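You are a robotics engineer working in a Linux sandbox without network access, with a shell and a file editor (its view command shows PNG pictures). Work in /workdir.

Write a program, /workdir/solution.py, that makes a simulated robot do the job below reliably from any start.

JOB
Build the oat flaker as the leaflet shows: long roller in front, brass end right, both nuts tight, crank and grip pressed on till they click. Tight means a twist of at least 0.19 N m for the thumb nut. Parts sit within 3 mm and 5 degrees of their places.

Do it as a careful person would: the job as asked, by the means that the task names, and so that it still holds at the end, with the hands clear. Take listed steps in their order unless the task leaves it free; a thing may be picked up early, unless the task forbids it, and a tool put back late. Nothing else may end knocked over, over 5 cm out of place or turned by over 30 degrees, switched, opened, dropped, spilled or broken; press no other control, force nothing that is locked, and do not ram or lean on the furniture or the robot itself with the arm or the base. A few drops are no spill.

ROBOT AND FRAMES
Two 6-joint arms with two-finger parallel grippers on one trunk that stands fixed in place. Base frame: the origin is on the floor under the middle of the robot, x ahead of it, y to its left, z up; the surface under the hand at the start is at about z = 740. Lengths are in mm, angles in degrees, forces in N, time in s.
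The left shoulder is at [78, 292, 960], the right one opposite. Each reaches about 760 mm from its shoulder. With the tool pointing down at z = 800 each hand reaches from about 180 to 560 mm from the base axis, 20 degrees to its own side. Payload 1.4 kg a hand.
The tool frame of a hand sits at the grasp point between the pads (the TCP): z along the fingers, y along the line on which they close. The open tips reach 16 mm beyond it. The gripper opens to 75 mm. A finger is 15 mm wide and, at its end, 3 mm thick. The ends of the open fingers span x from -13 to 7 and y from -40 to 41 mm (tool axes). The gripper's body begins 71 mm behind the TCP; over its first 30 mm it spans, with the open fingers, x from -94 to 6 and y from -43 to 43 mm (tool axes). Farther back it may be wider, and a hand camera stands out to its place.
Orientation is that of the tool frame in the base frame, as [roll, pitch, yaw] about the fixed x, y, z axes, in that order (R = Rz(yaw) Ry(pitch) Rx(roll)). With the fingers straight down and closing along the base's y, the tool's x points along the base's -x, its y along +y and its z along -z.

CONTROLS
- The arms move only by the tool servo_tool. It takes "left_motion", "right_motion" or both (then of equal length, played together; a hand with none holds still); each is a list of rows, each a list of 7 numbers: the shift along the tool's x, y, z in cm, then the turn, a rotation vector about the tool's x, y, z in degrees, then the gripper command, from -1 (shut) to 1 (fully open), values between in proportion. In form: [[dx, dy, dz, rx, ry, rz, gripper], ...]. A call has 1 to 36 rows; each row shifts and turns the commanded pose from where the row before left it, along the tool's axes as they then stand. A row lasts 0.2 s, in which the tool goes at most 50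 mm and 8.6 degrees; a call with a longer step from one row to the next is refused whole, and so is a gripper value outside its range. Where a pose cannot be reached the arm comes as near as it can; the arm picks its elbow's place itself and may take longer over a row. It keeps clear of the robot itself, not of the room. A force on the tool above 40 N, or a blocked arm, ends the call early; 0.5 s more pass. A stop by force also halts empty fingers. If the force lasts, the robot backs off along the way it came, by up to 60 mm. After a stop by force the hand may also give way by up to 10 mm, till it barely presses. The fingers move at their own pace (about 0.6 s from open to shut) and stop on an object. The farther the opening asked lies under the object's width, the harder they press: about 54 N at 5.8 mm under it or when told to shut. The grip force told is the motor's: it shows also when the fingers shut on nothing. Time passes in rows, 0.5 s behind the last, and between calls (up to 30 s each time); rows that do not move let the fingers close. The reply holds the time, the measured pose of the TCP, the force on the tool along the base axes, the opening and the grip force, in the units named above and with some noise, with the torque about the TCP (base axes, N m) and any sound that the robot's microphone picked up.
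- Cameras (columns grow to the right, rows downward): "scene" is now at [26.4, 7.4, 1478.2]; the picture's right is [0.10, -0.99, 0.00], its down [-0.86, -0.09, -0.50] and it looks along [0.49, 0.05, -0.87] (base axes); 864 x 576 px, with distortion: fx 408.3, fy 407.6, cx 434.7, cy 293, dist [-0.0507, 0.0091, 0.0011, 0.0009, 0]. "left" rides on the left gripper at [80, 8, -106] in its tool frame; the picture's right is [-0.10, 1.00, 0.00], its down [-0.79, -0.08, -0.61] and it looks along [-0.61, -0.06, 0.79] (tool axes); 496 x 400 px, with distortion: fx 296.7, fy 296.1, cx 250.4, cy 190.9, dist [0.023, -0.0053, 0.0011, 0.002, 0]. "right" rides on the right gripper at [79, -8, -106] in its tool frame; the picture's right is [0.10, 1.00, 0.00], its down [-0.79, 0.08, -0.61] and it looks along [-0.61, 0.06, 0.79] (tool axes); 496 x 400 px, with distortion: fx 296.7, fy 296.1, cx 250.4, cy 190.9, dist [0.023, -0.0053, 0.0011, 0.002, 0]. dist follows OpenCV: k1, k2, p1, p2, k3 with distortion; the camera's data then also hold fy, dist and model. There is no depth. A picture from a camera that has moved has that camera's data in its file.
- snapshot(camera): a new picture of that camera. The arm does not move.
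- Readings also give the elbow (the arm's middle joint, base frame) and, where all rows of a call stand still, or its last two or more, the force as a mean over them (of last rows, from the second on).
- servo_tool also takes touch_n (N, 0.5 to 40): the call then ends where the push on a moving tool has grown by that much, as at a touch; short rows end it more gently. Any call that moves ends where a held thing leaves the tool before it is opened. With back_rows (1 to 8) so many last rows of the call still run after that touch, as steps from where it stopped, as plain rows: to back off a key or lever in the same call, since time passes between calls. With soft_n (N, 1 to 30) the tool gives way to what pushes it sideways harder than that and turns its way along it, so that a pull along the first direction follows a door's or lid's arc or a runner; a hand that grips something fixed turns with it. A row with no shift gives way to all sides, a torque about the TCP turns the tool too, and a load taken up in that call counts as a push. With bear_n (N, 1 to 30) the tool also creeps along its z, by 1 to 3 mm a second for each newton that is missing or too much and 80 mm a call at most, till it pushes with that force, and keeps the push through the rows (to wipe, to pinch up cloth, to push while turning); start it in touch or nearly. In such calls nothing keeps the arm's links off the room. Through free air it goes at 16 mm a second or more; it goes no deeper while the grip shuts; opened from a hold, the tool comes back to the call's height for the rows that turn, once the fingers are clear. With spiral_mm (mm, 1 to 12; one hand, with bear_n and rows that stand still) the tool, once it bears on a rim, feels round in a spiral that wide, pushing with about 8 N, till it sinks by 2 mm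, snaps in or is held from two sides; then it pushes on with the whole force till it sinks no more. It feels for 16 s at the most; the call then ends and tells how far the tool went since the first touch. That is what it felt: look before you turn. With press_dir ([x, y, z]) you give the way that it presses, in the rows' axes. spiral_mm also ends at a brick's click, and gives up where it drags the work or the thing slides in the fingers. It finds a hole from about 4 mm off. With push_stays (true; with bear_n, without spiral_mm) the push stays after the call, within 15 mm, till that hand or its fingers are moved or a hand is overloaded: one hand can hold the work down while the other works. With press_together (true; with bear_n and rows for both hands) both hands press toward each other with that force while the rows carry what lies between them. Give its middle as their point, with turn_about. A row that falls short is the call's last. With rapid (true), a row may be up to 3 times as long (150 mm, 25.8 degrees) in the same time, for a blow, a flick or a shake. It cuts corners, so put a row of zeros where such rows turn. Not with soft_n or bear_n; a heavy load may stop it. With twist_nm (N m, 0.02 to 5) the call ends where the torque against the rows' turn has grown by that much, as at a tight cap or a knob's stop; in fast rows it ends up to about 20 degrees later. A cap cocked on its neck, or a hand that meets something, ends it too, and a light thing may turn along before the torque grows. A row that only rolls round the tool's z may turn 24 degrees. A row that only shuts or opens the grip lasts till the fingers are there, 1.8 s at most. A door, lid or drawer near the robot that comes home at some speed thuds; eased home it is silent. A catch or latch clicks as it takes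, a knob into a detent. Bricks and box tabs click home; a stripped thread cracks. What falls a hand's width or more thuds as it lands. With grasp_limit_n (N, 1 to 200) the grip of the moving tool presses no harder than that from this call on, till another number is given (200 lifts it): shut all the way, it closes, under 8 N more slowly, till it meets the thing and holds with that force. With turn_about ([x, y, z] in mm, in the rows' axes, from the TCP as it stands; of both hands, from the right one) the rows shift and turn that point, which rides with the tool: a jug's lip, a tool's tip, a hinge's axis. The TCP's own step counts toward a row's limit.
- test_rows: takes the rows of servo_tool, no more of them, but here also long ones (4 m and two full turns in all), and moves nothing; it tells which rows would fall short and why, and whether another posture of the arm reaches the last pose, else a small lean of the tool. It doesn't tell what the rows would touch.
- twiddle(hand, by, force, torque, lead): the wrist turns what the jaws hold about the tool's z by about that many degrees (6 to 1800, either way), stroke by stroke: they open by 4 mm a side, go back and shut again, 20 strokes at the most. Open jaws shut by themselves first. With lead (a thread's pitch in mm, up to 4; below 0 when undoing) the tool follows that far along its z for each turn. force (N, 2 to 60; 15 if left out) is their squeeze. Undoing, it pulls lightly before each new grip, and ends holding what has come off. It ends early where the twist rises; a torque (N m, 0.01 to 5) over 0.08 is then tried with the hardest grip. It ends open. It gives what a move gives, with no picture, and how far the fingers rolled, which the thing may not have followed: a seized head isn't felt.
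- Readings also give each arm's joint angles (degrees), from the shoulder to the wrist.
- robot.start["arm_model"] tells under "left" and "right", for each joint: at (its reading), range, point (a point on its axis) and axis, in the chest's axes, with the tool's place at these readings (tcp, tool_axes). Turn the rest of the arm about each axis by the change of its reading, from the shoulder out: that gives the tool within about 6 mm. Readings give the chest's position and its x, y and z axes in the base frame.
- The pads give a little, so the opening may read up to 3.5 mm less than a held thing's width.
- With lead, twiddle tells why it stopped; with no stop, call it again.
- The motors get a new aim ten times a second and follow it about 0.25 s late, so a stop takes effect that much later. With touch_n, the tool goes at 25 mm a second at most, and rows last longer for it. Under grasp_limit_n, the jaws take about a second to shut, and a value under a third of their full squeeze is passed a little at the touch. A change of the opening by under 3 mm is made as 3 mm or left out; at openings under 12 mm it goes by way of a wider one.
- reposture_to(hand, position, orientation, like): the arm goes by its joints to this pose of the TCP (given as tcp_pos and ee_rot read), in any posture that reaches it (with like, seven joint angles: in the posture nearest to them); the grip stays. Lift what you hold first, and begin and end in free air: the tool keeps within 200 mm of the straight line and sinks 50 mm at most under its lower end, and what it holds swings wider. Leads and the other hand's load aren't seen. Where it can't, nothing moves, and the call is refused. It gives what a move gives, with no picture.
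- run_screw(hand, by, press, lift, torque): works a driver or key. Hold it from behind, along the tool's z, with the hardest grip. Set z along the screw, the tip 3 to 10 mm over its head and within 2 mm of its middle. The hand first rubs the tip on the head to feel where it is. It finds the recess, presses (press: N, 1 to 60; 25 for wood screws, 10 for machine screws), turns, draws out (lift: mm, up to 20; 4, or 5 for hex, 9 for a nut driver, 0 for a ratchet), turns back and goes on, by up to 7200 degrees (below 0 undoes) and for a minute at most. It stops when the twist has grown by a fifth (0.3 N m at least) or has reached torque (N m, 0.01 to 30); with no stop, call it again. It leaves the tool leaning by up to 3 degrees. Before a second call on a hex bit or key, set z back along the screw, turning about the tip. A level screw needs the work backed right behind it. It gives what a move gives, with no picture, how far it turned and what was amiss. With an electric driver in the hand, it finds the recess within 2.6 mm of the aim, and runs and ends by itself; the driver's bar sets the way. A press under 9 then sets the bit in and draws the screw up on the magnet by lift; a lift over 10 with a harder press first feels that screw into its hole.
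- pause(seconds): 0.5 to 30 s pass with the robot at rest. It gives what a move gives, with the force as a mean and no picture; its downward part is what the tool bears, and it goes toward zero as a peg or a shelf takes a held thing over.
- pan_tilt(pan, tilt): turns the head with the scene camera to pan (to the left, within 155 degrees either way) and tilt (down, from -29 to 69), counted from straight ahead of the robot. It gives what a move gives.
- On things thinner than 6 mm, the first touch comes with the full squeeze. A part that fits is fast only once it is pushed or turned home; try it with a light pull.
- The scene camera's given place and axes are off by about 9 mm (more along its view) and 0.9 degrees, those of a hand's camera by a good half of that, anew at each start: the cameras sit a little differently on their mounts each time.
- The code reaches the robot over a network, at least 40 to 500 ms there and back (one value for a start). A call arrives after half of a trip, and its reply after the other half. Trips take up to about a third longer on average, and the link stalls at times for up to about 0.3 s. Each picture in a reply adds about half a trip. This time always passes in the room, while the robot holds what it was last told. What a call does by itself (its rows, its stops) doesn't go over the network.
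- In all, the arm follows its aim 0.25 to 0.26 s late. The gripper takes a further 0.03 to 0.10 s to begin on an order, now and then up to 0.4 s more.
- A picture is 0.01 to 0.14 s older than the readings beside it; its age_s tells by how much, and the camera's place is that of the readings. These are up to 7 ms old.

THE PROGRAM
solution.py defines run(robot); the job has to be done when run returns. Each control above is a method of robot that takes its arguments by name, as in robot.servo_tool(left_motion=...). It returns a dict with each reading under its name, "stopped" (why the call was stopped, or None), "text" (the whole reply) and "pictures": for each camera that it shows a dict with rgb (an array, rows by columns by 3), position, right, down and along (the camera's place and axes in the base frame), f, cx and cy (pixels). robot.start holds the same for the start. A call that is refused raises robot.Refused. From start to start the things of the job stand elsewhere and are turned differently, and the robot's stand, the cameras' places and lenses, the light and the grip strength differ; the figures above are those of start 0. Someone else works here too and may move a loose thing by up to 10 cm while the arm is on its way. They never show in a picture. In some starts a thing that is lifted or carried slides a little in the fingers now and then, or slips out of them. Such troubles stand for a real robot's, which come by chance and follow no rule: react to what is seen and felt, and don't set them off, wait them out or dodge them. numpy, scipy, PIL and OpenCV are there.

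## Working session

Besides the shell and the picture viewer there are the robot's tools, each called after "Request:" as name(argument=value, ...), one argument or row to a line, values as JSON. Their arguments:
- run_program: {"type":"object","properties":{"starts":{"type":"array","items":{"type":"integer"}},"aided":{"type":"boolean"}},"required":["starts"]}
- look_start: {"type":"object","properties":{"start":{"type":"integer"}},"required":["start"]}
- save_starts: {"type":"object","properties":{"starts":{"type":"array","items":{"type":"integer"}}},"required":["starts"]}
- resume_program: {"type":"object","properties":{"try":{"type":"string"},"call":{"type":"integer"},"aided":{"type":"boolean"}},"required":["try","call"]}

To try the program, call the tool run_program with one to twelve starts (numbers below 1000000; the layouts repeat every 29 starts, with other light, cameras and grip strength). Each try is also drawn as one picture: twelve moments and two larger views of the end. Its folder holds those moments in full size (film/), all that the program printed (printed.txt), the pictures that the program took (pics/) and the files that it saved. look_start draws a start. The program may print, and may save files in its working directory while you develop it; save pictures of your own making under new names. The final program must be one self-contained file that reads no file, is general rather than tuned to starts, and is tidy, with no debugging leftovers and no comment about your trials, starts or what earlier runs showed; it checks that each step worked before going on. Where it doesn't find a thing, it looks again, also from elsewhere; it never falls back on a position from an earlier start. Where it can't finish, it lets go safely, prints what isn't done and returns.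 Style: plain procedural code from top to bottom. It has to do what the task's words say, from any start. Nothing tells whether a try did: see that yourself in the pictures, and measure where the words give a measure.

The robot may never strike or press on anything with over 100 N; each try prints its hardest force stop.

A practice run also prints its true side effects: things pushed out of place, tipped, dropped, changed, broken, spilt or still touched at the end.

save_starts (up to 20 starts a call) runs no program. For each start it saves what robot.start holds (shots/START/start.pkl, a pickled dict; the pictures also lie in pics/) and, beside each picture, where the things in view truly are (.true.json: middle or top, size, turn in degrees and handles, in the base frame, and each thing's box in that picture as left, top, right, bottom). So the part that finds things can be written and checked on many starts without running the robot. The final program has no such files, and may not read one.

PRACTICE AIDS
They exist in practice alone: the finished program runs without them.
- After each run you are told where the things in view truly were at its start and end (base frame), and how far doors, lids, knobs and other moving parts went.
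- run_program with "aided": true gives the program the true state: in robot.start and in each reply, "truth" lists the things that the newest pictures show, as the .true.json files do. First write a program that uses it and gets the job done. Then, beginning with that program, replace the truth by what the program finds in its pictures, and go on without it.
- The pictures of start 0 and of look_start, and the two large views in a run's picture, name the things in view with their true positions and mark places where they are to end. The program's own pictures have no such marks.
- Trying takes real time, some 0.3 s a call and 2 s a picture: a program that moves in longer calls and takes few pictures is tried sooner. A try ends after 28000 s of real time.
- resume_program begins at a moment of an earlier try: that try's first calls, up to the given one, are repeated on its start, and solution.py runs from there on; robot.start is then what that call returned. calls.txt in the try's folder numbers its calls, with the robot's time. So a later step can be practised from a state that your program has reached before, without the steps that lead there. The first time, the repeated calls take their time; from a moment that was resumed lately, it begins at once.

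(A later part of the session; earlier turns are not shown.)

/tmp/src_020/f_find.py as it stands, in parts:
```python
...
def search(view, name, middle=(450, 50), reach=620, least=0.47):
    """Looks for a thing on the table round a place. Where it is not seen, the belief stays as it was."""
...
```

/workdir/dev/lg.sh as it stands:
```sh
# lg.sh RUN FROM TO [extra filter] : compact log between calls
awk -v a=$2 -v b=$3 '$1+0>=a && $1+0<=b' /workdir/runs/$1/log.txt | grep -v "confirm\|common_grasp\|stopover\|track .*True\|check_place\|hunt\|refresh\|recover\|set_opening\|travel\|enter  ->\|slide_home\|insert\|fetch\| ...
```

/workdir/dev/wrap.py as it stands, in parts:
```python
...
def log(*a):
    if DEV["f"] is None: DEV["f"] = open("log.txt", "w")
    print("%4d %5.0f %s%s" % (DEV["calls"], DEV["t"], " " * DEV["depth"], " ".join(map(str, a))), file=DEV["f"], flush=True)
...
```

Request:
run_program(
  starts=[0,1,6,9,12,20,22,23],
)

```text
start 0: the program ran to its end; ended at 1804 s after 820 calls; force stops 0; side effects: flk nut0 on the floor; picture: runs/020_start0/film.png
truly, at the start (base frame, mm): flaker base middle [518.0, 130.0, 815.0], turned -93.0 degrees; flaker cheek middle [567.0, 280.0, 792.0], turned -74.0 degrees; bearing keeper middle [621.0, 536.0, 752.0], turned 29.0 degrees; bronze bearing middle [355.0, 242.0, 755.0], turned 10.0 degrees; bronze bearing middle [289.0, 181.0, 755.0], turned 7.0 degrees; flaker cheek middle [520.0, 399.0, 792.0], turned -123.0 degrees; bearing keeper middle [469.0, 569.0, 752.0], turned 37.0 degrees; bronze bearing middle [308.0, 46.0, 755.0], turned 145.0 degrees; bronze bearing middle [402.0, 216.0, 755.0], turned 19.0 degrees; long roller middle [358.0, 360.0, 768.0], turned 179.0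 degrees; short roller middle [429.0, 371.0, 768.0], turned 179.0 degrees; flaker deck middle [546.0, -71.0, 744.0], turned -90.0 degrees; flaker hopper middle [548.0, -241.0, 784.0], turned -149.0 degrees; flaker hopper lid middle [390.0, -270.0, 757.0], turned 113.0 degrees; flake box middle [389.0, -135.0, 762.0], turned 80.0 degrees; thumb nut middle [361.0, 131.0, 748.0], turned -62.0 degrees
truly, at the end (base frame, mm): flaker base middle [416.0, 111.0, 815.0], turned -88.0 degrees; flaker cheek middle [413.0, 156.0, 806.0], turned -87.0 degrees; bearing keeper middle [417.0, 66.0, 858.0], turned 92.0 degrees; flaker cheek middle [417.0, 66.0, 806.0], turned -88.0 degrees; bearing keeper middle [413.0, 156.0, 858.0], turned 92.0 degrees; long roller middle [397.0, 98.0, 841.0], turned 2.0 degrees; short roller middle [434.0, 113.0, 841.0], turned -178.0 degrees; flaker deck middle [416.0, 111.0, 875.0], turned -88.0 degrees; flaker hopper middle [548.0, -241.0, 784.0], turned -149.0 degrees; flaker hopper lid middle [390.0, -270.0, 757.0], turned 113.0 degrees; flake box middle [389.0, -135.0, 762.0], turned 80.0 degrees; thumb nut middle [414.0, 156.0, 892.0], turned -155.0 degrees; crank arm middle [256.0, -134.0, 750.0], turned -62.0 degrees; crank grip middle [377.0, -17.0, 764.0], turned -80.0 degrees; roller rest middle [392.0, 372.0, 755.0], turned -91.0 degrees
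cheek: the cheek 2 jammed
cheek: the cheek 1 jammed
deck: stopped in row 1 (right hand): the held thing left the tool; the commanded pose is now the measured one
nut: a pose was out of reach
nut: a pose was out of reach
nut: stopped in row 3 (left hand): the held thing left the tool; the commanded pose is now the measured one
skipped 12
nut: a pose was out of reach
nut: stopped in row 3 (left hand): the held thing left the tool; the commanded pose is now the measured one
py", line 2041, in screw_nut
    name, hold = fetch(robot, spare("nut"), where("base") @ seat, 35 * Z, fine=True, axial=True)
                 ~~~~~^^^^^^^^^^^^^^^^^^^^^^^^^^^^^^^^^^^^^^^^^^^^^^^^^^^^^^^^^^^^^^^^^^^^^^^^^^
  File "solution.py", line 2329, in g
    try: out = f(*a, **kw)
               ~^^^^^^^^^^
  File "solution.py", line 1750, in fetch
    finals = varied_holds(stance(names[0], pose, out, **wishes))
                                 ~~~~~^^^
IndexError: list index out of range

last step done 11 calls 820 real 2302 cpu 123 sim 1804

start 1: the program ran to its end; ended at 875 s after 333 calls; force stops 0; side effects: flk bearing3 is still touched; picture: runs/020_start1/film.png
truly, at the start (base frame, mm): flaker base middle [527.0, 81.0, 815.0], turned -92.0 degrees; flaker cheek middle [564.0, 213.0, 792.0], turned -88.0 degrees; bearing keeper middle [710.0, 431.0, 752.0], turned 138.0 degrees; bronze bearing middle [473.0, 227.0, 755.0], turned 40.0 degrees; bronze bearing middle [355.0, 204.0, 755.0], turned 157.0 degrees; flaker cheek middle [566.0, 291.0, 792.0], turned -63.0 degrees; bearing keeper middle [578.0, 463.0, 752.0], turned 42.0 degrees; bronze bearing middle [363.0, 63.0, 755.0], turned 137.0 degrees; bronze bearing middle [377.0, -42.0, 755.0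], turned 4.0 degrees; long roller middle [353.0, 321.0, 768.0], turned -175.0 degrees; short roller middle [421.0, 340.0, 768.0], turned -175.0 degrees; flaker deck middle [584.0, -134.0, 744.0], turned -82.0 degrees; flaker hopper middle [563.0, -275.0, 784.0], turned -101.0 degrees; flaker hopper lid middle [428.0, -293.0, 757.0], turned -25.0 degrees; flake box middle [430.0, -161.0, 762.0], turned -92.0 degrees; thumb nut middle [370.0, -2.0, 748.0], turned -91.0 degrees
truly, at the end (base frame, mm): flaker base middle [415.0, 48.0, 815.0], turned -91.0 degrees; flaker cheek middle [416.0, 93.0, 806.0], turned -91.0 degrees; bearing keeper middle [710.0, 431.0, 752.0], turned 138.0 degrees; bronze bearing middle [506.0, 236.0, 755.0], turned 119.0 degrees; bronze bearing middle [434.0, 92.0, 844.0], turned 89.0 degrees; flaker cheek middle [414.0, 3.0, 812.0], turned -91.0 degrees; bearing keeper middle [578.0, 463.0, 752.0], turned 42.0 degrees; bronze bearing middle [494.0, 328.0, 755.0], turned 180.0 degrees; bronze bearing middle [432.0, 3.0, 850.0], turned -91.0 degrees; long roller middle [353.0, 321.0, 768.0], turned -175.0 degrees; short roller middle [421.0, 340.0, 768.0], turned -175.0 degrees; flaker deck middle [584.0, -134.0, 744.0], turned -82.0 degrees; flaker hopper middle [563.0, -275.0, 784.0], turned -101.0 degrees; flaker hopper lid middle [428.0, -293.0, 757.0], turned -25.0 degrees; flake box middle [430.0, -161.0, 762.0], turned -92.0 degrees; thumb nut middle [417.0, 224.0, 748.0], turned -75.0 degrees
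cheek: the cheek 1 jammed
bearing: the bearing 2 jammed
bearing: the bearing 1 jammed
, do_step, *left[0][1:]):
                   ~~~~~~~^^^^^^^^^^^^^^^^^^^^^^^^^^^^^^^^^^^^^^^^^^
  File "solution.py", line 2240, in attempt
    step(robot, *details)
    ~~~~^^^^^^^^^^^^^^^^^
  File "solution.py", line 2254, in do_step
    step(robot, *details)
    ~~~~^^^^^^^^^^^^^^^^^
  File "solution.py", line 2367, in g
    if k < 9: raise RuntimeError("too many mishaps: %s" % e)
              ^^^^^^^^^^^^^^^^^^^^^^^^^^^^^^^^^^^^^^^^^^^^^^
RuntimeError: too many mishaps: the bearing 1 jammed

last step done 3 calls 333 real 1114 cpu 69 sim 875

start 6: the program ran to its end; ended at 3922 s after 1596 calls; force stops 5, the hardest at 46 N; side effects: flk nut1 on the floor; flk hopper on the floor; flk lid on the floor; picture: runs/020_start6/film.png
truly, at the start (base frame, mm): flaker base middle [527.0, 138.0, 815.0], turned -89.0 degrees; flaker cheek middle [618.0, 265.0, 792.0], turned -96.0 degrees; bearing keeper middle [565.0, 326.0, 752.0], turned 76.0 degrees; bronze bearing middle [412.0, 165.0, 755.0], turned 130.0 degrees; bronze bearing middle [642.0, 73.0, 755.0], turned -120.0 degrees; flaker cheek middle [591.0, 410.0, 792.0], turned -74.0 degrees; bearing keeper middle [387.0, 497.0, 752.0], turned 48.0 degrees; bronze bearing middle [351.0, -5.0, 755.0], turned -178.0 degrees; bronze bearing middle [323.0, 242.0, 755.0], turned 49.0 degrees; long roller middle [401.0, 329.0, 768.0], turned -180.0 degrees; short roller middle [471.0, 343.0, 768.0], turned -180.0 degrees; flaker deck middle [631.0, -43.0, 744.0], turned -93.0 degrees; flaker hopper middle [701.0, -201.0, 784.0], turned -49.0 degrees; flaker hopper lid middle [501.0, -246.0, 757.0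], turned -79.0 degrees; flake box middle [456.0, -127.0, 762.0], turned -95.0 degrees; thumb nut middle [378.0, 107.0, 748.0], turned 39.0 degrees
truly, at the end (base frame, mm): flaker base middle [398.0, 127.0, 815.0], turned -108.0 degrees; flaker cheek middle [413.0, 170.0, 807.0], turned -108.0 degrees; bearing keeper middle [413.0, 170.0, 858.0], turned 72.0 degrees; bronze bearing middle [366.0, 90.0, 844.0], turned 71.0 degrees; flaker cheek middle [384.0, 84.0, 807.0], turned -108.0 degrees; bearing keeper middle [384.0, 84.0, 858.0], turned 72.0 degrees; bronze bearing middle [401.0, 78.0, 844.0], turned 72.0 degrees; long roller middle [376.0, 119.0, 841.0], turned 161.0 degrees; short roller middle [416.0, 123.0, 841.0], turned -19.0 degrees; flaker deck middle [398.0, 127.0, 875.0], turned -108.0 degrees; flaker hopper middle [119.0, 1203.0, 31.0], turned -119.0 degrees; flake box middle [588.0, -75.0, 762.0], turned -30.0 degrees; thumb nut middle [335.0, 319.0, 748.0], turned 145.0 degrees; crank arm middle [348.0, 37.0, 811.0], turned -18.0 degrees; crank grip middle [392.0, 484.0, 764.0], turned -105.0 degrees; roller rest middle [432.0, 343.0, 755.0], turned -89.0 degrees
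bearing: the bearing 4 would not go in
bearing: the bearing 3 jammed
nut: a pose was out of reach
nut: the fingers missed the nut 1
skipped 12
nut: the fingers missed the nut 1
nut: the fingers missed the nut 1
skipped 13
crank: the crank is not on its shaft
crank: the crank was not where it had been seen
skipped 14
grip: stopped in row 4 (left hand): the force on the tool passed its limit at 44 N (the readings are from after the stop); the commanded pose is now the measured one
grip: stopped in row 4 (left hand): the force on the tool passed its limit at 46 N (the readings are from after the stop); the commanded pose is now the measured one
grip: stopped in row 7 (left hand): the force on the tool passed its limit at 42 N (the readings are from after the stop); the commanded pose is now the measured one
skipped 15
hopper: the hopper would not go in
hopper: the hopper was not where it had been seen
skipped 16
lid: the lid does not sit in its place
lid: the lid was not where it had been seen
(kind), where(host) @ seat, where(host)[:3, :3] @ out * (gates[0] + 22), fine=True, **wishes)
                 ~~~~~^^^^^^^^^^^^^^^^^^^^^^^^^^^^^^^^^^^^^^^^^^^^^^^^^^^^^^^^^^^^^^^^^^^^^^^^^^^^^^^^^^^^^^^^^^^^^^^^^^^^^^^^^^
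  File "solution.py", line 2329, in g
    try: out = f(*a, **kw)
               ~^^^^^^^^^^
  File "solution.py", line 1750, in fetch
    finals = varied_holds(stance(names[0], pose, out, **wishes))
                                 ~~~~~^^^
IndexError: list index out of range

last step done 11 calls 1596 real 4664 cpu 235 sim 3921

start 9: the program ran to its end; ended at 261 s after 109 calls; force stops 0; side effects: none; picture: runs/020_start9/film.png
truly, at the start (base frame, mm): flaker base middle [525.0, 50.0, 815.0], turned -90.0 degrees; flaker cheek middle [536.0, 194.0, 792.0], turned -78.0 degrees; bearing keeper middle [731.0, 307.0, 752.0], turned 60.0 degrees; bronze bearing middle [473.0, -80.0, 755.0], turned -154.0 degrees; bronze bearing middle [390.0, 159.0, 755.0], turned -37.0 degrees; flaker cheek middle [564.0, 266.0, 792.0], turned -88.0 degrees; bearing keeper middle [623.0, 450.0, 752.0], turned 3.0 degrees; bronze bearing middle [338.0, 172.0, 755.0], turned -46.0 degrees; bronze bearing middle [630.0, 99.0, 755.0], turned -120.0 degrees; long roller middle [381.0, 307.0, 768.0], turned 180.0 degrees; short roller middle [451.0, 320.0, 768.0], turned 180.0 degrees; flaker deck middle [594.0, -122.0, 744.0], turned -95.0 degrees; flaker hopper middle [681.0, -314.0, 784.0], turned -21.0 degrees; flaker hopper lid middle [512.0, -339.0, 757.0], turned -78.0 degrees; flake box middle [437.0, -191.0, 762.0], turned 105.0 degrees; thumb nut middle [374.0, 71.0, 748.0], turned -117.0 degrees
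truly, at the end (base frame, mm): flaker base middle [525.0, 50.0, 815.0], turned -90.0 degrees; flaker cheek middle [536.0, 194.0, 792.0], turned -78.0 degrees; bearing keeper middle [731.0, 307.0, 752.0], turned 60.0 degrees; bronze bearing middle [424.0, -279.0, 755.0], turned -150.0 degrees; bronze bearing middle [390.0, 159.0, 755.0], turned -37.0 degrees; flaker cheek middle [564.0, 266.0, 792.0], turned -88.0 degrees; bearing keeper middle [623.0, 450.0, 752.0], turned 3.0 degrees; bronze bearing middle [338.0, 172.0, 755.0], turned -46.0 degrees; bronze bearing middle [630.0, 99.0, 755.0], turned -120.0 degrees; long roller middle [381.0, 307.0, 768.0], turned 180.0 degrees; short roller middle [451.0, 320.0, 768.0], turned 180.0 degrees; flaker deck middle [573.0, -145.0, 744.0], turned -90.0 degrees; flaker hopper middle [681.0, -314.0, 784.0], turned -21.0 degrees; flaker hopper lid middle [512.0, -339.0, 757.0], turned -78.0 degrees; flake box middle [437.0, -192.0, 762.0], turned 105.0 degrees; thumb nut middle [439.0, 200.0, 748.0], turned -27.0 degrees
base: the bearing 4 cannot be reached
base: the bearing 4 cannot be reached
*left[0][1:]):
                   ~~~~~~~^^^^^^^^^^^^^^^^^^^^^^^^^^^^^^^^^^^^^^^^^^
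  File "solution.py", line 2240, in attempt
    step(robot, *details)
    ~~~~^^^^^^^^^^^^^^^^^
  File "solution.py", line 2254, in do_step
    step(robot, *details)
    ~~~~^^^^^^^^^^^^^^^^^
  File "solution.py", line 2367, in g
    if k < 9: raise RuntimeError("too many mishaps: %s" % e)
              ^^^^^^^^^^^^^^^^^^^^^^^^^^^^^^^^^^^^^^^^^^^^^^
RuntimeError: too many mishaps: the bearing 4 cannot be reached

last step done None calls 109 real 387 cpu 68 sim 254

start 12: the program ran to its end; ended at 2339 s after 946 calls; force stops 0; side effects: flk nut0 on the floor; flk grip on the floor; picture: runs/020_start12/film.png
truly, at the start (base frame, mm): flaker base middle [539.0, 134.0, 815.0], turned -85.0 degrees; flaker cheek middle [609.0, 273.0, 792.0], turned -90.0 degrees; bearing keeper middle [568.0, 427.0, 752.0], turned -117.0 degrees; bronze bearing middle [320.0, -109.0, 755.0], turned -108.0 degrees; bronze bearing middle [411.0, 203.0, 755.0], turned -59.0 degrees; flaker cheek middle [607.0, 308.0, 792.0], turned -92.0 degrees; bearing keeper middle [671.0, 491.0, 752.0], turned 16.0 degrees; bronze bearing middle [423.0, 148.0, 755.0], turned -75.0 degrees; bronze bearing middle [410.0, 37.0, 755.0], turned -176.0 degrees; long roller middle [381.0, 357.0, 768.0], turned 180.0 degrees; short roller middle [451.0, 370.0, 768.0], turned 180.0 degrees; flaker deck middle [570.0, -75.0, 744.0], turned -87.0 degrees; flaker hopper lid middle [507.0, -309.0, 757.0], turned -109.0 degrees; flake box middle [429.0, -124.0, 762.0], turned -86.0 degrees; thumb nut middle [338.0, 97.0, 748.0], turned -179.0 degrees; thumb nut middle [332.0, 7.0, 748.0], turned 92.0 degrees
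truly, at the end (base frame, mm): flaker base middle [405.0, 92.0, 815.0], turned -87.0 degrees; flaker cheek middle [403.0, 137.0, 806.0], turned -88.0 degrees; bearing keeper middle [403.0, 138.0, 858.0], turned -87.0 degrees; bronze bearing middle [421.0, 139.0, 844.0], turned -88.0 degrees; flaker cheek middle [407.0, 47.0, 806.0], turned -87.0 degrees; bearing keeper middle [574.0, 374.0, 749.0], turned 152.0 degrees; bronze bearing middle [384.0, 137.0, 844.0], turned -88.0 degrees; bronze bearing middle [389.0, 46.0, 844.0], turned 93.0 degrees; long roller middle [387.0, 80.0, 841.0], turned -177.0 degrees; short roller middle [424.0, 95.0, 841.0], turned -177.0 degrees; flaker deck middle [405.0, 92.0, 870.0], turned -87.0 degrees; flaker hopper middle [405.0, 87.0, 910.0], turned -87.0 degrees; flaker hopper lid middle [406.0, 81.0, 964.0], turned -87.0 degrees; flake box middle [397.0, 91.0, 782.0], turned -87.0 degrees; thumb nut middle [418.0, -226.0, 748.0], turned 91.0 degrees; crank arm middle [366.0, -324.0, 750.0], turned -132.0 degrees
cheek: the cheek 1 jammed
keeper: stopped in row 7 (left hand): the held thing left the tool; the commanded pose is now the measured one
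keeper: the keeper 1 cannot be reached
skipped 10
deck: the deck does not sit in its place
deck: the deck does not sit in its place
skipped 11
nut: a pose was out of reach
nut: the fingers missed the nut 2
skipped 12
nut: the fingers missed the nut 2
nut: the fingers missed the nut 2
skipped 13
crank: the crank cannot be held as needed
crank: the crank cannot be reached
skipped 14
grip: a pose was out of reach
grip: a pose was out of reach
grip: a pose was out of reach
grip: a pose was out of reach
grip: a pose was out of reach
grip: a pose was out of reach
grip: the fingers missed the grip
skipped 15
hopper: the hopper would not go in
done
last step done 18 calls 946 real 2974 cpu 185 sim 2339

start 20: the program ran to its end; ended at 2116 s after 921 calls; force stops 3, the hardest at 47 N; side effects: flk hopper on the floor; picture: runs/020_start20/film.png
truly, at the start (base frame, mm): flaker base middle [528.0, 51.0, 815.0], turned -92.0 degrees; flaker cheek middle [513.0, 249.0, 792.0], turned -69.0 degrees; bearing keeper middle [590.0, 431.0, 752.0], turned -176.0 degrees; bronze bearing middle [321.0, -119.0, 755.0], turned 162.0 degrees; bronze bearing middle [512.0, 356.0, 755.0], turned -37.0 degrees; flaker cheek middle [543.0, 313.0, 792.0], turned -91.0 degrees; bearing keeper middle [588.0, 559.0, 752.0], turned -105.0 degrees; bronze bearing middle [508.0, 185.0, 755.0], turned 147.0 degrees; bronze bearing middle [342.0, 137.0, 755.0], turned 140.0 degrees; long roller middle [336.0, 349.0, 768.0], turned -177.0 degrees; short roller middle [405.0, 366.0, 768.0], turned -177.0 degrees; flaker deck middle [570.0, -134.0, 744.0], turned 88.0 degrees; flaker hopper middle [614.0, -295.0, 784.0], turned -10.0 degrees; flaker hopper lid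 middle [458.0, -263.0, 757.0], turned -93.0 degrees; flake box middle [397.0, -93.0, 762.0], turned 179.0 degrees; thumb nut middle [419.0, 92.0, 748.0], turned -101.0 degrees
truly, at the end (base frame, mm): flaker base middle [401.0, 83.0, 815.0], turned -100.0 degrees; flaker cheek middle [409.0, 128.0, 806.0], turned -101.0 degrees; bearing keeper middle [393.0, 39.0, 858.0], turned 80.0 degrees; flaker cheek middle [393.0, 39.0, 806.0], turned -100.0 degrees; bearing keeper middle [410.0, 127.0, 858.0], turned -100.0 degrees; bronze bearing middle [375.0, 42.0, 844.0], turned 80.0 degrees; long roller middle [381.0, 76.0, 841.0], turned 170.0 degrees; short roller middle [420.0, 82.0, 841.0], turned -10.0 degrees; flaker deck middle [401.0, 83.0, 875.0], turned 80.0 degrees; flaker hopper lid middle [393.0, 66.0, 903.0], turned -106.0 degrees; flake box middle [527.0, 274.0, 762.0], turned 179.0 degrees; thumb nut middle [409.0, 128.0, 892.0], turned -160.0 degrees; thumb nut middle [509.0, -195.0, 748.0], turned -114.0 degrees; crank arm middle [367.0, -10.0, 811.0], turned -10.0 degrees; crank grip middle [390.0, 209.0, 751.0], turned 179.0 degrees; roller rest middle [367.0, 364.0, 755.0], turned -87.0 degrees
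cheek: the cheek 1 jammed
nut: stopped in row 5 (left hand): the held thing left the tool; the commanded pose is now the measured one
nut: a pose was out of reach
nut: a pose was out of reach
nut: stopped in row 5 (left hand): the held thing left the tool; the commanded pose is now the measured one
nut: the place of the nut 2 cannot be reached
nut: the place of the nut 2 cannot be reached
skipped 13
crank: the crank is not on its shaft
crank: the fingers missed the crank
skipped 14
grip: stopped in row 4 (left hand): the force on the tool passed its limit at 47 N (the readings are from after the stop); the commanded pose is now the measured one
grip: stopped in row 4 (left hand): the force on the tool passed its limit at 43 N (the readings are from after the stop); the commanded pose is now the measured one
skipped 15
hopper: the hopper does not sit in its place
hopper: the fingers missed the hopper
skipped 16
lid: the lid does not sit in its place
lid: the lid was not where it had been seen
(kind), where(host) @ seat, where(host)[:3, :3] @ out * (gates[0] + 22), fine=True, **wishes)
                 ~~~~~^^^^^^^^^^^^^^^^^^^^^^^^^^^^^^^^^^^^^^^^^^^^^^^^^^^^^^^^^^^^^^^^^^^^^^^^^^^^^^^^^^^^^^^^^^^^^^^^^^^^^^^^^^
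  File "solution.py", line 2329, in g
    try: out = f(*a, **kw)
               ~^^^^^^^^^^
  File "solution.py", line 1750, in fetch
    finals = varied_holds(stance(names[0], pose, out, **wishes))
                                 ~~~~~^^^
IndexError: list index out of range

last step done 12 calls 921 real 3262 cpu 147 sim 2115

start 22: the program ran to its end; ended at 1193 s after 530 calls; force stops 0; side effects: none; picture: runs/020_start22/film.png
truly, at the start (base frame, mm): flaker base middle [569.0, 122.0, 815.0], turned -88.0 degrees; flaker cheek middle [624.0, 264.0, 792.0], turned -110.0 degrees; bearing keeper middle [585.0, 389.0, 752.0], turned -93.0 degrees; bronze bearing middle [398.0, 111.0, 755.0], turned 142.0 degrees; bronze bearing middle [340.0, -50.0, 755.0], turned -9.0 degrees; flaker cheek middle [580.0, 338.0, 792.0], turned -89.0 degrees; bearing keeper middle [545.0, 521.0, 752.0], turned -65.0 degrees; bronze bearing middle [364.0, 475.0, 755.0], turned 141.0 degrees; bronze bearing middle [455.0, -34.0, 755.0], turned -15.0 degrees; long roller middle [403.0, 340.0, 768.0], turned 173.0 degrees; short roller middle [474.0, 344.0, 768.0], turned 173.0 degrees; flaker deck middle [596.0, -89.0, 744.0], turned 11.0 degrees; flaker hopper middle [769.0, -212.0, 784.0], turned 164.0 degrees; flaker hopper lid middle [516.0, -247.0, 757.0], turned -96.0 degrees; flake box middle [383.0, -127.0, 762.0], turned 82.0 degrees; thumb nut middle [336.0, 98.0, 748.0], turned -128.0 degrees
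truly, at the end (base frame, mm): flaker base middle [386.0, 98.0, 815.0], turned -79.0 degrees; flaker cheek middle [377.0, 143.0, 806.0], turned -79.0 degrees; bearing keeper middle [585.0, 389.0, 752.0], turned -93.0 degrees; bronze bearing middle [376.0, 51.0, 844.0], turned -79.0 degrees; bronze bearing middle [412.0, 58.0, 844.0], turned -79.0 degrees; flaker cheek middle [395.0, 54.0, 806.0], turned -79.0 degrees; bearing keeper middle [545.0, 521.0, 752.0], turned -65.0 degrees; bronze bearing middle [358.0, 139.0, 844.0], turned 101.0 degrees; bronze bearing middle [395.0, 146.0, 844.0], turned 102.0 degrees; long roller middle [403.0, 341.0, 768.0], turned -7.0 degrees; short roller middle [474.0, 344.0, 768.0], turned 173.0 degrees; flaker deck middle [596.0, -89.0, 744.0], turned 11.0 degrees; flaker hopper middle [769.0, -212.0, 784.0], turned 164.0 degrees; flaker hopper lid middle [516.0, -247.0, 757.0], turned -96.0 degrees; flake box middle [383.0, -127.0, 762.0], turned 82.0 degrees; thumb nut middle [349.0, 232.0, 748.0], turned 28.0 degrees
base: stopped in row 5 (left hand): the held thing left the tool; the commanded pose is now the measured one
cheek: the cheek 2 does not sit in its place
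cheek: the cheek 1 jammed
bearing: stopped in row 9 (left hand): the held thing left the tool; the commanded pose is now the measured one
bearing: the bearing 4 was not where it had been seen
short roller: the short was not where it had been seen
(kind), where(host) @ seat, where(host)[:3, :3] @ out * (gates[0] + 22), fine=True, **wishes)
                 ~~~~~^^^^^^^^^^^^^^^^^^^^^^^^^^^^^^^^^^^^^^^^^^^^^^^^^^^^^^^^^^^^^^^^^^^^^^^^^^^^^^^^^^^^^^^^^^^^^^^^^^^^^^^^^^
  File "solution.py", line 2329, in g
    try: out = f(*a, **kw)
               ~^^^^^^^^^^
  File "solution.py", line 1750, in fetch
    finals = varied_holds(stance(names[0], pose, out, **wishes))
                                 ~~~~~^^^
IndexError: list index out of range

last step done 6 calls 530 real 1473 cpu 112 sim 1193

start 23: the program ran to its end; ended at 636 s after 248 calls; force stops 0; side effects: flk cheek1 is still touched; picture: runs/020_start23/film.png
truly, at the start (base frame, mm): flaker base middle [569.0, 48.0, 815.0], turned -93.0 degrees; flaker cheek middle [560.0, 201.0, 792.0], turned -108.0 degrees; bearing keeper middle [455.0, 433.0, 752.0], turned 90.0 degrees; bronze bearing middle [337.0, -169.0, 755.0], turned -137.0 degrees; bronze bearing middle [445.0, 18.0, 755.0], turned -135.0 degrees; flaker cheek middle [555.0, 269.0, 792.0], turned -81.0 degrees; bearing keeper middle [640.0, 454.0, 752.0], turned -103.0 degrees; bronze bearing middle [457.0, 190.0, 755.0], turned -167.0 degrees; bronze bearing middle [338.0, 118.0, 755.0], turned 125.0 degrees; long roller middle [381.0, 307.0, 768.0], turned 180.0 degrees; short roller middle [451.0, 320.0, 768.0], turned 180.0 degrees; flaker deck middle [580.0, -140.0, 744.0], turned -91.0 degrees; flaker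 hopper middle [769.0, -167.0, 784.0], turned 115.0 degrees; flaker hopper lid middle [491.0, -350.0, 757.0], turned 98.0 degrees; flake box middle [436.0, -170.0, 762.0], turned -90.0 degrees; thumb nut middle [378.0, 50.0, 748.0], turned 44.0 degrees
truly, at the end (base frame, mm): flaker base middle [407.0, 38.0, 815.0], turned -88.0 degrees; flaker cheek middle [405.0, 83.0, 806.0], turned -88.0 degrees; bronze bearing middle [337.0, -169.0, 755.0], turned -137.0 degrees; flaker cheek middle [408.0, -7.0, 812.0], turned -88.0 degrees; bearing keeper middle [640.0, 454.0, 752.0], turned -103.0 degrees; bronze bearing middle [347.0, 193.0, 755.0], turned 30.0 degrees; long roller middle [381.0, 307.0, 768.0], turned 180.0 degrees; short roller middle [451.0, 320.0, 768.0], turned 180.0 degrees; flaker deck middle [580.0, -140.0, 744.0], turned -91.0 degrees; flaker hopper middle [769.0, -167.0, 784.0], turned 115.0 degrees; flaker hopper lid middle [491.0, -350.0, 757.0], turned 98.0 degrees; flake box middle [436.0, -170.0, 762.0], turned -90.0 degrees; thumb nut middle [435.0, -259.0, 748.0], turned 14.0 degrees; thumb nut middle [486.0, -94.0, 748.0], turned -169.0 degrees; crank arm middle [373.0, -329.0, 750.0], turned -144.0 degrees; crank grip middle [344.0, -258.0, 764.0], turned -68.0 degrees
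cheek: the cheek 2 jammed
cheek: the cheek 2 jammed
0], do_step, *left[0][1:]):
                   ~~~~~~~^^^^^^^^^^^^^^^^^^^^^^^^^^^^^^^^^^^^^^^^^^
  File "solution.py", line 2240, in attempt
    step(robot, *details)
    ~~~~^^^^^^^^^^^^^^^^^
  File "solution.py", line 2254, in do_step
    step(robot, *details)
    ~~~~^^^^^^^^^^^^^^^^^
  File "solution.py", line 2367, in g
    if k < 9: raise RuntimeError("too many mishaps: %s" % e)
              ^^^^^^^^^^^^^^^^^^^^^^^^^^^^^^^^^^^^^^^^^^^^^^
RuntimeError: too many mishaps: the cheek 2 jammed

last step done 1 calls 248 real 823 cpu 59 sim 636
```

```bash
cd /workdir; grep -n "====\|MISHAP" runs/020_start23/log.txt | cut -c1-70; bash dev/lg.sh 020_start23 120 175 | head -70
```

```text
53:  16    62 ==== STEP 0 base
164: 110   274 ==== DONE 0 211s
168: 111   274 ==== STEP 1 cheek
206: 136   332 ==== DONE 1 64s
211: 138   337 ==== STEP 2 cheek
256: 168   418 MISHAP the cheek 2 jammed
269: 179   449 ==== STEP 2 cheek
312: 207   523 MISHAP the cheek 2 jammed
325: 218   554 ==== STEP 2 cheek
368: 248   636 MISHAP the cheek 2 jammed
 124 304 inspect True off [0.9 -3.3 160.1] rot [0.7 -0.2 -0.5] F [-1. 1. -0.] 
 127 310 inspect True off [-0.8 -0.3 138.9] rot [0.1 -0.1 0. ] F [-1. 0. -2.] 
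 128 313 lead 139..131 0 0 {..} off [-0.5 -0.1 132.2] rot [-0.1 -0. 0.1] F [0. -0. -1.] 
 129 317 lead 129..96 2.0 0.7 {..} off [-0.8 0.1 93. ] rot [-0.3 0.1 0.3] F [2. -0. -0.] 
 130 321 lead 90..57 2.0 0.7 {..} off [-0.4 -0.4 53.3] rot [-0.4 0.2 0.1] F [-4. 3. -0.] 
 131 324 lead 50..17 2.0 0.7 {..} off [-1.2 -0.1 13.7] rot [-0.5 0.2 0.4] F [2. -1. -1.] 
 132 326 lead 11..2 2.0 0.7 {..} off [-1.5 0.2 1. ] rot [-0.6 0.2 0.1] F [-5. 3. -0.] 
 136 332 ==== DONE 1 64s
 138 337 ==== STEP 2 cheek
 138 337 take cheek 2 [left g706 open34 cost0.4 way[-31. -5. 32.]] [0. 0. 25.]
 138 337 reach_for cheek 2 [left g706 open34 cost0.4 way[-31. -5. 32.]]
 151 368 inspect True off [-2.7 0. 158.5] rot [1.2 0.5 -0.5] F [-0. 2. -2.] 
 154 374 inspect True off [0.1 -0.8 139.3] rot [-0.1 -0. -0.1] F [2. -1. -0.] 
 155 377 lead 139..131 0 0 {..} off [1. 1.4 134.5] rot [0.3 -0.2 -0.1] F [-1. 1. -1.] 
 156 382 lead 134*20 3.5 0.4 {..} off [-0.1 -0.8 125.9] rot [-0.8 0.2 0.3] F [-2. 4. -2.] 
 157 386 lead 123..90 2.0 0.7 {..} off [-0.6 0.3 88.2] rot [-0.7 0.2 -0.1] F [-1. 0. 0.] 
 158 389 lead 85..52 2.0 0.7 {..} off [-1.2 -0.1 51.6] rot [-0.6 0.4 -0.2] F [-0. -3. -0.] 
 159 393 lead 49..16 2.0 0.7 {..} off [-1.4 -0.8 11.7] rot [-1. 0.3 -0.3] F [0. -3. -1.] 
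 160 395 lead 9..2 2.0 0.7 {..} off [-1.5 0. 6.1] rot [-0.6 0.7 -0.4] F [-2. 0. 3.] 
 161 400 lead 5*20 4.5 0.7 {..} off [-1.6 -0.6 5.7] rot [-0.8 0.8 -0.4] F [-3. 3. 5.] 
 163 401 inspect True off [-0.5 -1.3 5.3] rot [-0.5 0.6 -0.9] F [-2. 2. -0.] 
 164 406 lead 4*20 6.5 0.7 {..} off [-0.9 -1.7 4.3] rot [-1. 0.4 -0.5] F [-1. -2. 7.] 
 166 407 inspect True off [0.1 -1.5 4.6] rot [-0.3 0.2 -0.4] F [-7. 4. -2.] 
 167 412 lead 4*20 8.5 0.7 {..} off [-0.8 -2.3 3.8] rot [-0.9 0.4 -0.3] F [-3. -2. 10.] 
 168 418 lead 3*20 10.5 0.7 {..} off [-0.8 -2.8 3.2] rot [-1.1 0.5 -0.4] F [-2. -0. 12.] 
 168 418 MISHAP the cheek 2 jammed
 169 426 put_away left
 169 426 set_down cheek 2 [left g706 open34 cost0.3 way[-28. 16. 32.]]
```

```bash
cat /tmp/all.txt | grep -B1 FAIL | grep -v "^--" | sed 's/\(slide2[^ ]* \)\{2,\}/.. /' | awk '{ if ($1=="FAIL") print "   ",$0; else printf "%s ... %s %s", $1, $(NF-1), $NF }'
```

```text
2 ... ~nut ~nut       FAIL 0 base: the rods of the base cannot be reached
4 ... l29 *bear       FAIL 6 bearing: the bearing 4 cannot be reached
8 ... slide3/11(105,65) ..       FAIL 0 base: the base did not get to its place
10 ... 1s/0 ~deck       FAIL 0 base: the deck cannot be reached
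18 ... l30 *deck       FAIL 11 deck: the deck cannot be reached
26 ... ~nut ~bear       FAIL 0 base: the rods of the base cannot be reached
3 ... ~bear ~bear       FAIL 0 base: the rods of the base cannot be reached
5 ... slide3/11(105,65) ..       FAIL 0 base: the base did not get to its place
7 ... slide3/11(105,65) ..       FAIL 0 base: the base did not get to its place
13 ... slide3/11(105,65) ..       FAIL 0 base: the base did not get to its place
15 ... 1s/0 ~deck       FAIL 0 base: the deck cannot be reached
17 ... ~nut ~bear       FAIL 0 base: the rods of the base cannot be reached
19 ... ~nut ~bear       FAIL 0 base: the bearing 4 cannot be reached
21 ... l30 *bear       FAIL 6 bearing: the bearing 2 cannot be reached
27 ... l15 *bear       FAIL 6 bearing: the bearing 1 cannot be reached
```

```bash
cd /workdir; cat > dev/seq.py <<'E'
# seq.py RUNGLOB kind maxheight : compact insertion histories
import sys,glob,re
for f in sorted(glob.glob('/workdir/runs/%s/log.txt'%sys.argv[1])):
    out=None
    for l in open(f):
        if 'STEP' in l:
            step=l.split('STEP')[1].split(); 
        m=re.search(r'(\d+) +\d+ +(lead|inspect) <%s.*?>(.*)->.*off \[(.*?)\] rot \[(.*?)\] F \[(.*?)\]'%sys.argv[2],l)
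        if m:
            o=list(map(float,m[4].split())); r=list(map(float,m[5].split()))
            if max(map(abs,o))<float(sys.argv[3]):
                if out is None: out='%s s%s c%s:'%(f.split('/')[-2][9:],step[0],m[1])
                a=m[3].split()
                out+=' %s(%.1f %.1f %.1f|%.1f %.1f %.1f)'%('L'+a[1] if m[2]=='lead' else 'see',*o,*r)
        if ('MISHAP' in l or 'DONE' in l) and out: print(out,'OK' if 'DONE' in l else 'XX '+l.split('MISHAP')[1][-22:].strip()); out=None
E
python3 dev/seq.py '020*' cheek 8
```

```text
0 s1 c113: L2.0(-1.4 -0.8 5.1|-0.9 0.3 -0.2) L2.0(-0.7 -1.1 4.9|-0.9 0.2 -0.3) L4.5(-1.0 -1.3 4.6|-1.0 0.0 -0.1) see(-0.2 -0.2 5.3|-0.4 0.1 -0.0) L6.5(1.0 -1.0 4.5|-0.6 -0.0 -0.5) see(-0.2 -0.4 5.3|-0.5 0.1 -0.2) L8.5(-1.3 -1.5 4.2|-0.8 0.2 0.0) L10.5(-0.9 -2.0 4.1|-1.0 0.3 -0.1) XX the cheek 2 jammed
0 s1 c154: L2.0(-1.0 -0.6 5.7|-0.5 0.1 -0.2) L4.5(-0.2 -1.6 0.4|-1.1 0.1 -0.0) OK
0 s2 c182: L2.0(0.7 -0.6 5.4|-0.8 -0.3 -0.4) L4.5(-0.2 -0.7 4.9|-0.8 -0.4 -0.2) see(-0.1 -1.0 5.4|-0.6 -0.2 -0.3) L6.5(-0.3 -1.6 4.7|-0.7 -0.2 -0.4) see(-0.4 -1.1 5.4|-0.5 -0.1 -0.0) L8.5(-0.6 -2.2 4.5|-1.0 -0.0 -0.2) L10.5(-1.0 -2.4 3.9|-1.0 -0.0 -0.4) XX the cheek 1 jammed
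0 s2 c222: L2.0(-0.7 -0.0 6.1|-0.6 0.1 -0.1) L4.5(-0.8 -1.2 0.4|-1.0 -0.0 0.1) OK
1 s1 c129: L2.0(-1.0 -1.1 6.4|-1.1 -0.1 -0.1) L4.5(-0.7 -1.7 6.3|-1.2 -0.0 0.1) L6.5(0.2 -2.6 5.9|-1.2 0.0 -0.4) see(-0.2 -1.5 5.5|-0.9 0.1 -0.2) L8.5(-0.6 -2.1 4.9|-1.0 0.1 -0.2) L10.5(-0.7 -2.3 4.9|-1.1 0.1 -0.3) XX the cheek 1 jammed
1 s1 c166: L2.0(0.5 -1.3 1.4|-0.7 0.1 -0.2) L0.(-0.6 -0.7 1.1|-0.7 0.1 -0.1) OK
1 s2 c198: L2.0(1.5 -1.2 5.3|-1.0 0.2 -0.3) L2.0(0.7 1.1 3.5|-0.3 0.3 -0.5) L4.5(0.3 0.7 3.1|-0.7 0.6 -0.4) see(0.6 4.1 0.0|2.5 0.2 -0.7) OK
12 s1 c164: L2.0(-1.4 -0.2 6.0|-0.6 0.2 -0.1) L4.5(-0.6 -0.6 5.7|-0.2 0.1 -0.2) see(-0.4 -0.5 5.8|-0.5 -0.1 0.1) L6.5(-1.4 -0.6 4.9|-0.6 -0.0 0.0) see(-0.3 -0.4 5.5|-0.5 -0.1 -0.1) L8.5(-1.7 -0.1 4.7|-0.0 0.2 -0.2) L10.5(-2.0 -0.9 4.5|-0.4 0.2 -0.3) XX the cheek 1 jammed
12 s1 c209: L2.0(-0.4 -0.2 0.5|-0.8 0.4 -0.1) OK
12 s2 c241: L2.0(-1.4 -1.3 7.5|-1.1 0.4 -0.3) L2.0(-0.5 -0.7 6.6|-1.0 0.5 -0.3) L4.5(-0.9 -1.7 1.3|-1.5 0.6 -0.1) L0.(-0.6 -1.1 1.2|-1.1 0.4 -0.1) OK
20 s1 c149: L2.0(-1.2 -0.2 6.5|-0.6 0.1 0.0) L4.5(-1.4 -1.5 0.9|-1.0 -0.0 -0.1) OK
20 s2 c183: L2.0(-0.4 -0.3 6.8|-0.5 0.5 -0.5) L4.5(-0.4 -0.5 5.8|-0.7 0.6 -0.5) see(0.6 -0.9 5.5|-0.8 0.6 -0.9) L6.5(0.6 -1.2 4.7|-0.8 0.2 -0.5) see(0.8 -1.0 6.5|-0.8 0.3 -0.8) L8.5(0.4 -1.6 4.7|-1.0 0.3 -0.5) L10.5(0.8 -2.1 4.1|-1.2 0.3 -0.6) XX the cheek 1 jammed
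20 s2 c221: L2.0(-1.1 -1.6 6.8|-1.4 0.5 -0.4) L2.0(-1.3 -0.7 0.2|-1.1 0.3 -0.3) OK
22 s1 c154: L2.0(-1.5 0.2 4.7|-1.4 0.6 -0.3) L2.0(-1.3 2.4 4.3|-0.5 0.6 -0.4) L4.5(-1.9 1.7 3.4|-0.6 0.6 0.3) see(-0.2 0.1 3.5|-1.5 0.4 0.2) L6.5(-1.3 0.6 2.7|-0.8 0.6 0.0) see(-0.4 -0.2 3.5|-1.4 0.5 0.0) L8.5(-1.3 0.1 1.9|-0.8 0.5 -0.0) XX not sit in its place
22 s1 c192: L2.0(-1.7 -0.2 6.4|0.0 0.2 -0.3) L4.5(-1.7 -0.1 5.5|0.3 0.2 -0.1) see(-0.0 1.1 5.4|0.8 0.2 -0.0) L6.5(-0.4 -0.4 -0.3|-0.2 -0.2 0.1) OK
22 s2 c233: L4.5(-1.6 0.5 7.6|-0.4 0.7 -0.3) L6.5(-1.8 -0.5 6.9|-0.5 0.5 -0.4) see(0.2 0.2 6.7|2.3 -0.0 -0.5) L8.5(-1.3 -3.4 5.9|-1.2 0.3 -0.1) L10.5(-1.1 -3.9 5.2|-1.2 0.3 -0.3) XX the cheek 1 jammed
22 s2 c270: L2.0(-0.7 -0.4 6.8|-0.8 0.6 -0.6) L4.5(-1.0 -0.6 6.8|-0.7 0.8 -0.1) L6.5(-1.1 -1.1 0.8|-1.1 0.6 0.1) OK
23 s1 c132: L2.0(-1.5 0.2 1.0|-0.6 0.2 0.1) OK
23 s2 c160: L2.0(-1.5 0.0 6.1|-0.6 0.7 -0.4) L4.5(-1.6 -0.6 5.7|-0.8 0.8 -0.4) see(-0.5 -1.3 5.3|-0.5 0.6 -0.9) L6.5(-0.9 -1.7 4.3|-1.0 0.4 -0.5) see(0.1 -1.5 4.6|-0.3 0.2 -0.4) L8.5(-0.8 -2.3 3.8|-0.9 0.4 -0.3) L10.5(-0.8 -2.8 3.2|-1.1 0.5 -0.4) XX the cheek 2 jammed
23 s2 c201: L2.0(-0.4 -0.1 7.3|-0.6 0.2 -0.7) L4.5(-0.7 -0.0 7.0|-0.6 0.3 -0.4) L6.5(-0.6 -0.4 6.6|-0.8 0.3 -0.4) see(-0.3 -0.2 6.9|0.0 0.3 -0.8) L8.5(-0.4 -1.7 5.7|-0.8 0.3 -0.6) L10.5(-0.3 -2.4 5.2|-1.1 0.3 -0.5) XX the cheek 2 jammed
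23 s2 c240: L2.0(-0.0 0.0 5.7|-0.4 0.2 -0.4) L4.5(-0.6 -0.7 5.3|-0.8 0.5 -0.2) see(-0.6 -1.0 5.7|-0.3 0.7 -0.3) L6.5(-0.9 -2.1 4.0|-1.1 0.5 -0.2) see(-0.1 -1.3 5.3|-0.2 0.2 -0.1) L8.5(-0.6 -2.3 4.8|-1.0 0.4 -0.2) L10.5(-0.7 -2.9 4.3|-1.4 0.5 -0.4) XX the cheek 2 jammed
6 s1 c129: L2.0(-1.5 -1.3 0.9|-1.3 0.2 -0.1) OK
6 s2 c161: L2.0(-1.5 -0.9 5.2|-1.0 0.4 0.1) L4.5(-1.7 -1.3 4.7|-1.1 0.4 -0.1) see(-0.3 -1.8 5.4|-1.0 0.4 -0.4) L6.5(-0.1 -2.5 4.2|-1.2 0.2 -0.2) see(0.2 -1.9 5.5|-0.9 0.1 -0.2) L8.5(-0.0 -2.7 3.5|-1.2 0.3 -0.1) L2.0(-0.2 -1.6 4.7|-1.0 0.2 -0.1) L4.5(-1.1 -1.9 -0.2|-1.1 0.4 -0.0) OK
```

```bash
cd /workdir; python3 dev/seq.py '020*' bearing 36 | sed 's/|[^)]*)/)/g; s/(\(-\?[0-9.]*\) \(-\?[0-9.]*\) \([0-9-]*\)[.0-9]*)/(\1,\2,\3)/g' | cut -c1-330
```

```text
0 s3 c243: see(0.0,-0.9,34) L0(0.4,1.1,27) L2.0(0.8,0.8,-0) OK
0 s4 c267: see(0.9,0.4,31) L0(-0.0,-0.3,25) L2.0(0.1,-0.2,-0) OK
0 s5 c288: see(0.5,-0.1,34) L0(0.9,0.5,26) L2.0(-0.1,0.4,0) OK
0 s6 c313: see(-0.9,-0.4,33) L0(0.6,1.0,26) L2.0(-0.1,1.5,18) L4.5(0.3,1.2,17) L6.5(0.5,1.2,17) see(0.3,1.6,18) L8.5(1.2,0.1,13) L2.0(1.1,0.4,9) L4.5(-0.4,0.6,3) L0.(-0.1,1.0,2) L4.5(-0.1,0.7,0) OK
1 s3 c224: see(0.3,-0.4,33) L0(0.2,0.8,28) L3.5(0.2,-0.5,20) L2.0(0.2,0.5,0) OK
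1 s4 c248: see(0.4,-0.0,29) see(0.3,0.3,32) L0(1.2,0.1,28) L3.5(0.3,-0.2,18) L2.0(1.0,1.1,5) L4.5(0.7,0.5,4) see(0.3,0.4,5) L6.5(0.3,0.0,4) see(-0.1,0.7,5) L8.5(0.6,-0.1,4) L10.5(-1.1,0.3,3) XX the bearing 2 jammed
1 s4 c285: see(-0.7,-0.5,33) L0(-0.3,0.3,26) L2.0(-0.9,0.9,4) L4.5(-1.0,0.7,3) see(-0.6,1.2,4) L6.5(0.1,-0.2,4) see(-0.5,0.4,4) L8.5(-0.2,-1.2,3) L10.5(-0.3,-1.5,3) XX the bearing 1 jammed
1 s4 c322: see(0.3,0.6,32) L0(0.6,0.1,28) L3.5(0.2,-0.7,19) L2.0(0.5,0.4,4) L4.5(-0.2,-0.2,4) see(-0.1,0.5,4) L6.5(0.9,-0.3,3) see(0.2,1.1,4) L8.5(0.4,-0.3,3) L10.5(0.8,-0.1,2) XX the bearing 1 jammed
12 s3 c263: see(0.8,-0.5,32) L0(-0.8,0.8,27) L2.0(0.5,0.0,0) OK
12 s4 c285: see(-2.0,0.5,33) see(-0.2,-0.9,33) L0(0.7,0.6,29) L3.5(-0.7,-0.0,19) L2.0(0.6,0.1,-0) OK
12 s5 c310: see(0.1,-0.9,33) L0(1.1,1.6,29) L3.5(-1.2,0.1,22) L2.0(-0.5,0.8,-0) OK
12 s6 c335: see(-0.5,-0.5,34) L0(-0.4,0.0,27) L2.0(-0.1,0.1,0) OK
20 s3 c244: see(0.7,0.9,33) see(0.5,1.2,35) see(-1.5,-0.5,33) see(0.1,2.7,35) L0(0.4,-2.1,27) L3.5(-0.4,-1.3,27) L3.5(-0.3,-2.3,27) L0(0.8,-3.5,32) see(0.4,-3.5,33) see(-0.3,1.6,35) see(-0.3,0.0,31) L0(-0.0,0.5,29) L3.5(-0.5,0.2,21) L2.0(-0.1,0.5,-1) OK
20 s4 c285: see(1.2,-2.5,31) see(-1.2,0.8,35) see(0.4,0.1,32) L0(-0.1,-0.6,26) L2.0(0.4,-0.3,2) L4.5(-0.9,-0.6,0) see(0.2,0.1,0) OK
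20 s5 c315: see(-0.9,0.0,34) L0(-0.5,1.2,28) L3.5(-1.6,0.1,21) L2.0(-1.3,0.1,0) OK
20 s6 c340: see(0.2,-1.5,30) L0(0.1,0.6,26) L2.0(-0.5,1.2,-0) OK
22 s3 c293: see(0.1,-0.8,34) L0(1.9,1.5,29) L3.5(-0.9,0.5,21) L2.0(1.1,0.8,-0) OK
22 s4 c318: see(-0.7,-0.7,35) L0(0.2,0.5,23) L2.0(1.0,0.8,-0) OK
22 s5 c353: see(1.6,-0.9,34) see(1.7,-1.5,33) see(0.2,-0.4,34) L0(0.5,0.9,28) L3.5(-1.5,0.0,21) L2.0(-1.2,0.3,0) OK
22 s6 c405: see(-1.2,-0.3,32) see(1.5,-1.5,33) see(0.3,-1.7,34) see(0.7,0.7,33) L0(0.3,1.1,28) L3.5(-0.6,-0.3,28) L3.5(-1.2,-0.6,28) see(-0.8,-1.9,34) see(-0.9,-1.6,33) see(1.1,0.1,34) see(-0.4,-1.4,31) L0(2.3,0.1,28) L3.5(-0.7,-1.7,28) L3.5(-0.9,-0.7,28) see(1.0,-0.5,34) see(1.2,-1.0,33) see(-0.3,-0.9,32) L0(1.1,-0.3,28) L3.5(-
6 s3 c190: see(0.7,0.9,34) see(0.4,0.3,33) L0(0.7,0.9,27) L2.0(0.1,1.0,-0) OK
6 s4 c215: see(-1.3,-0.7,35) see(-0.1,-0.6,32) L0(-0.7,1.7,30) L3.5(0.9,-0.3,18) L2.0(1.1,-0.1,-0) OK
6 s5 c241: see(0.1,-0.3,33) L0(0.9,3.5,29) L3.5(1.0,1.3,29) L3.5(0.6,0.9,28) L0(0.7,1.6,35) see(1.4,-0.7,33) see(0.1,0.7,35) L0(1.5,2.4,29) L3.5(0.9,0.6,29) L3.5(0.2,0.9,28) L0(-1.4,-1.2,33) see(-0.1,-0.8,33) L0(1.2,3.1,29) L3.5(0.8,0.2,29) L3.5(0.3,1.9,29) see(0.5,-0.7,33) L0(1.7,2.2,29) L3.5(0.7,0.8,29) L3.5(1.1,0.7,29) L0(0.1
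6 s5 c302: see(0.2,-0.2,33) L0(-1.0,1.2,26) L2.0(-0.9,0.5,-0) OK
6 s6 c324: see(0.4,0.4,33) L0(0.6,1.0,28) L3.5(-0.4,1.8,20) L2.0(-0.1,2.3,17) L4.5(-0.3,3.0,18) L6.5(-0.2,2.2,17) see(0.1,2.7,18) L8.5(-0.5,2.6,17) L10.5(-0.4,2.4,16) XX the bearing 3 jammed
6 s6 c358: see(-0.4,-0.7,32) L0(-0.1,0.8,27) L2.0(-0.4,-0.0,-0) OK
```

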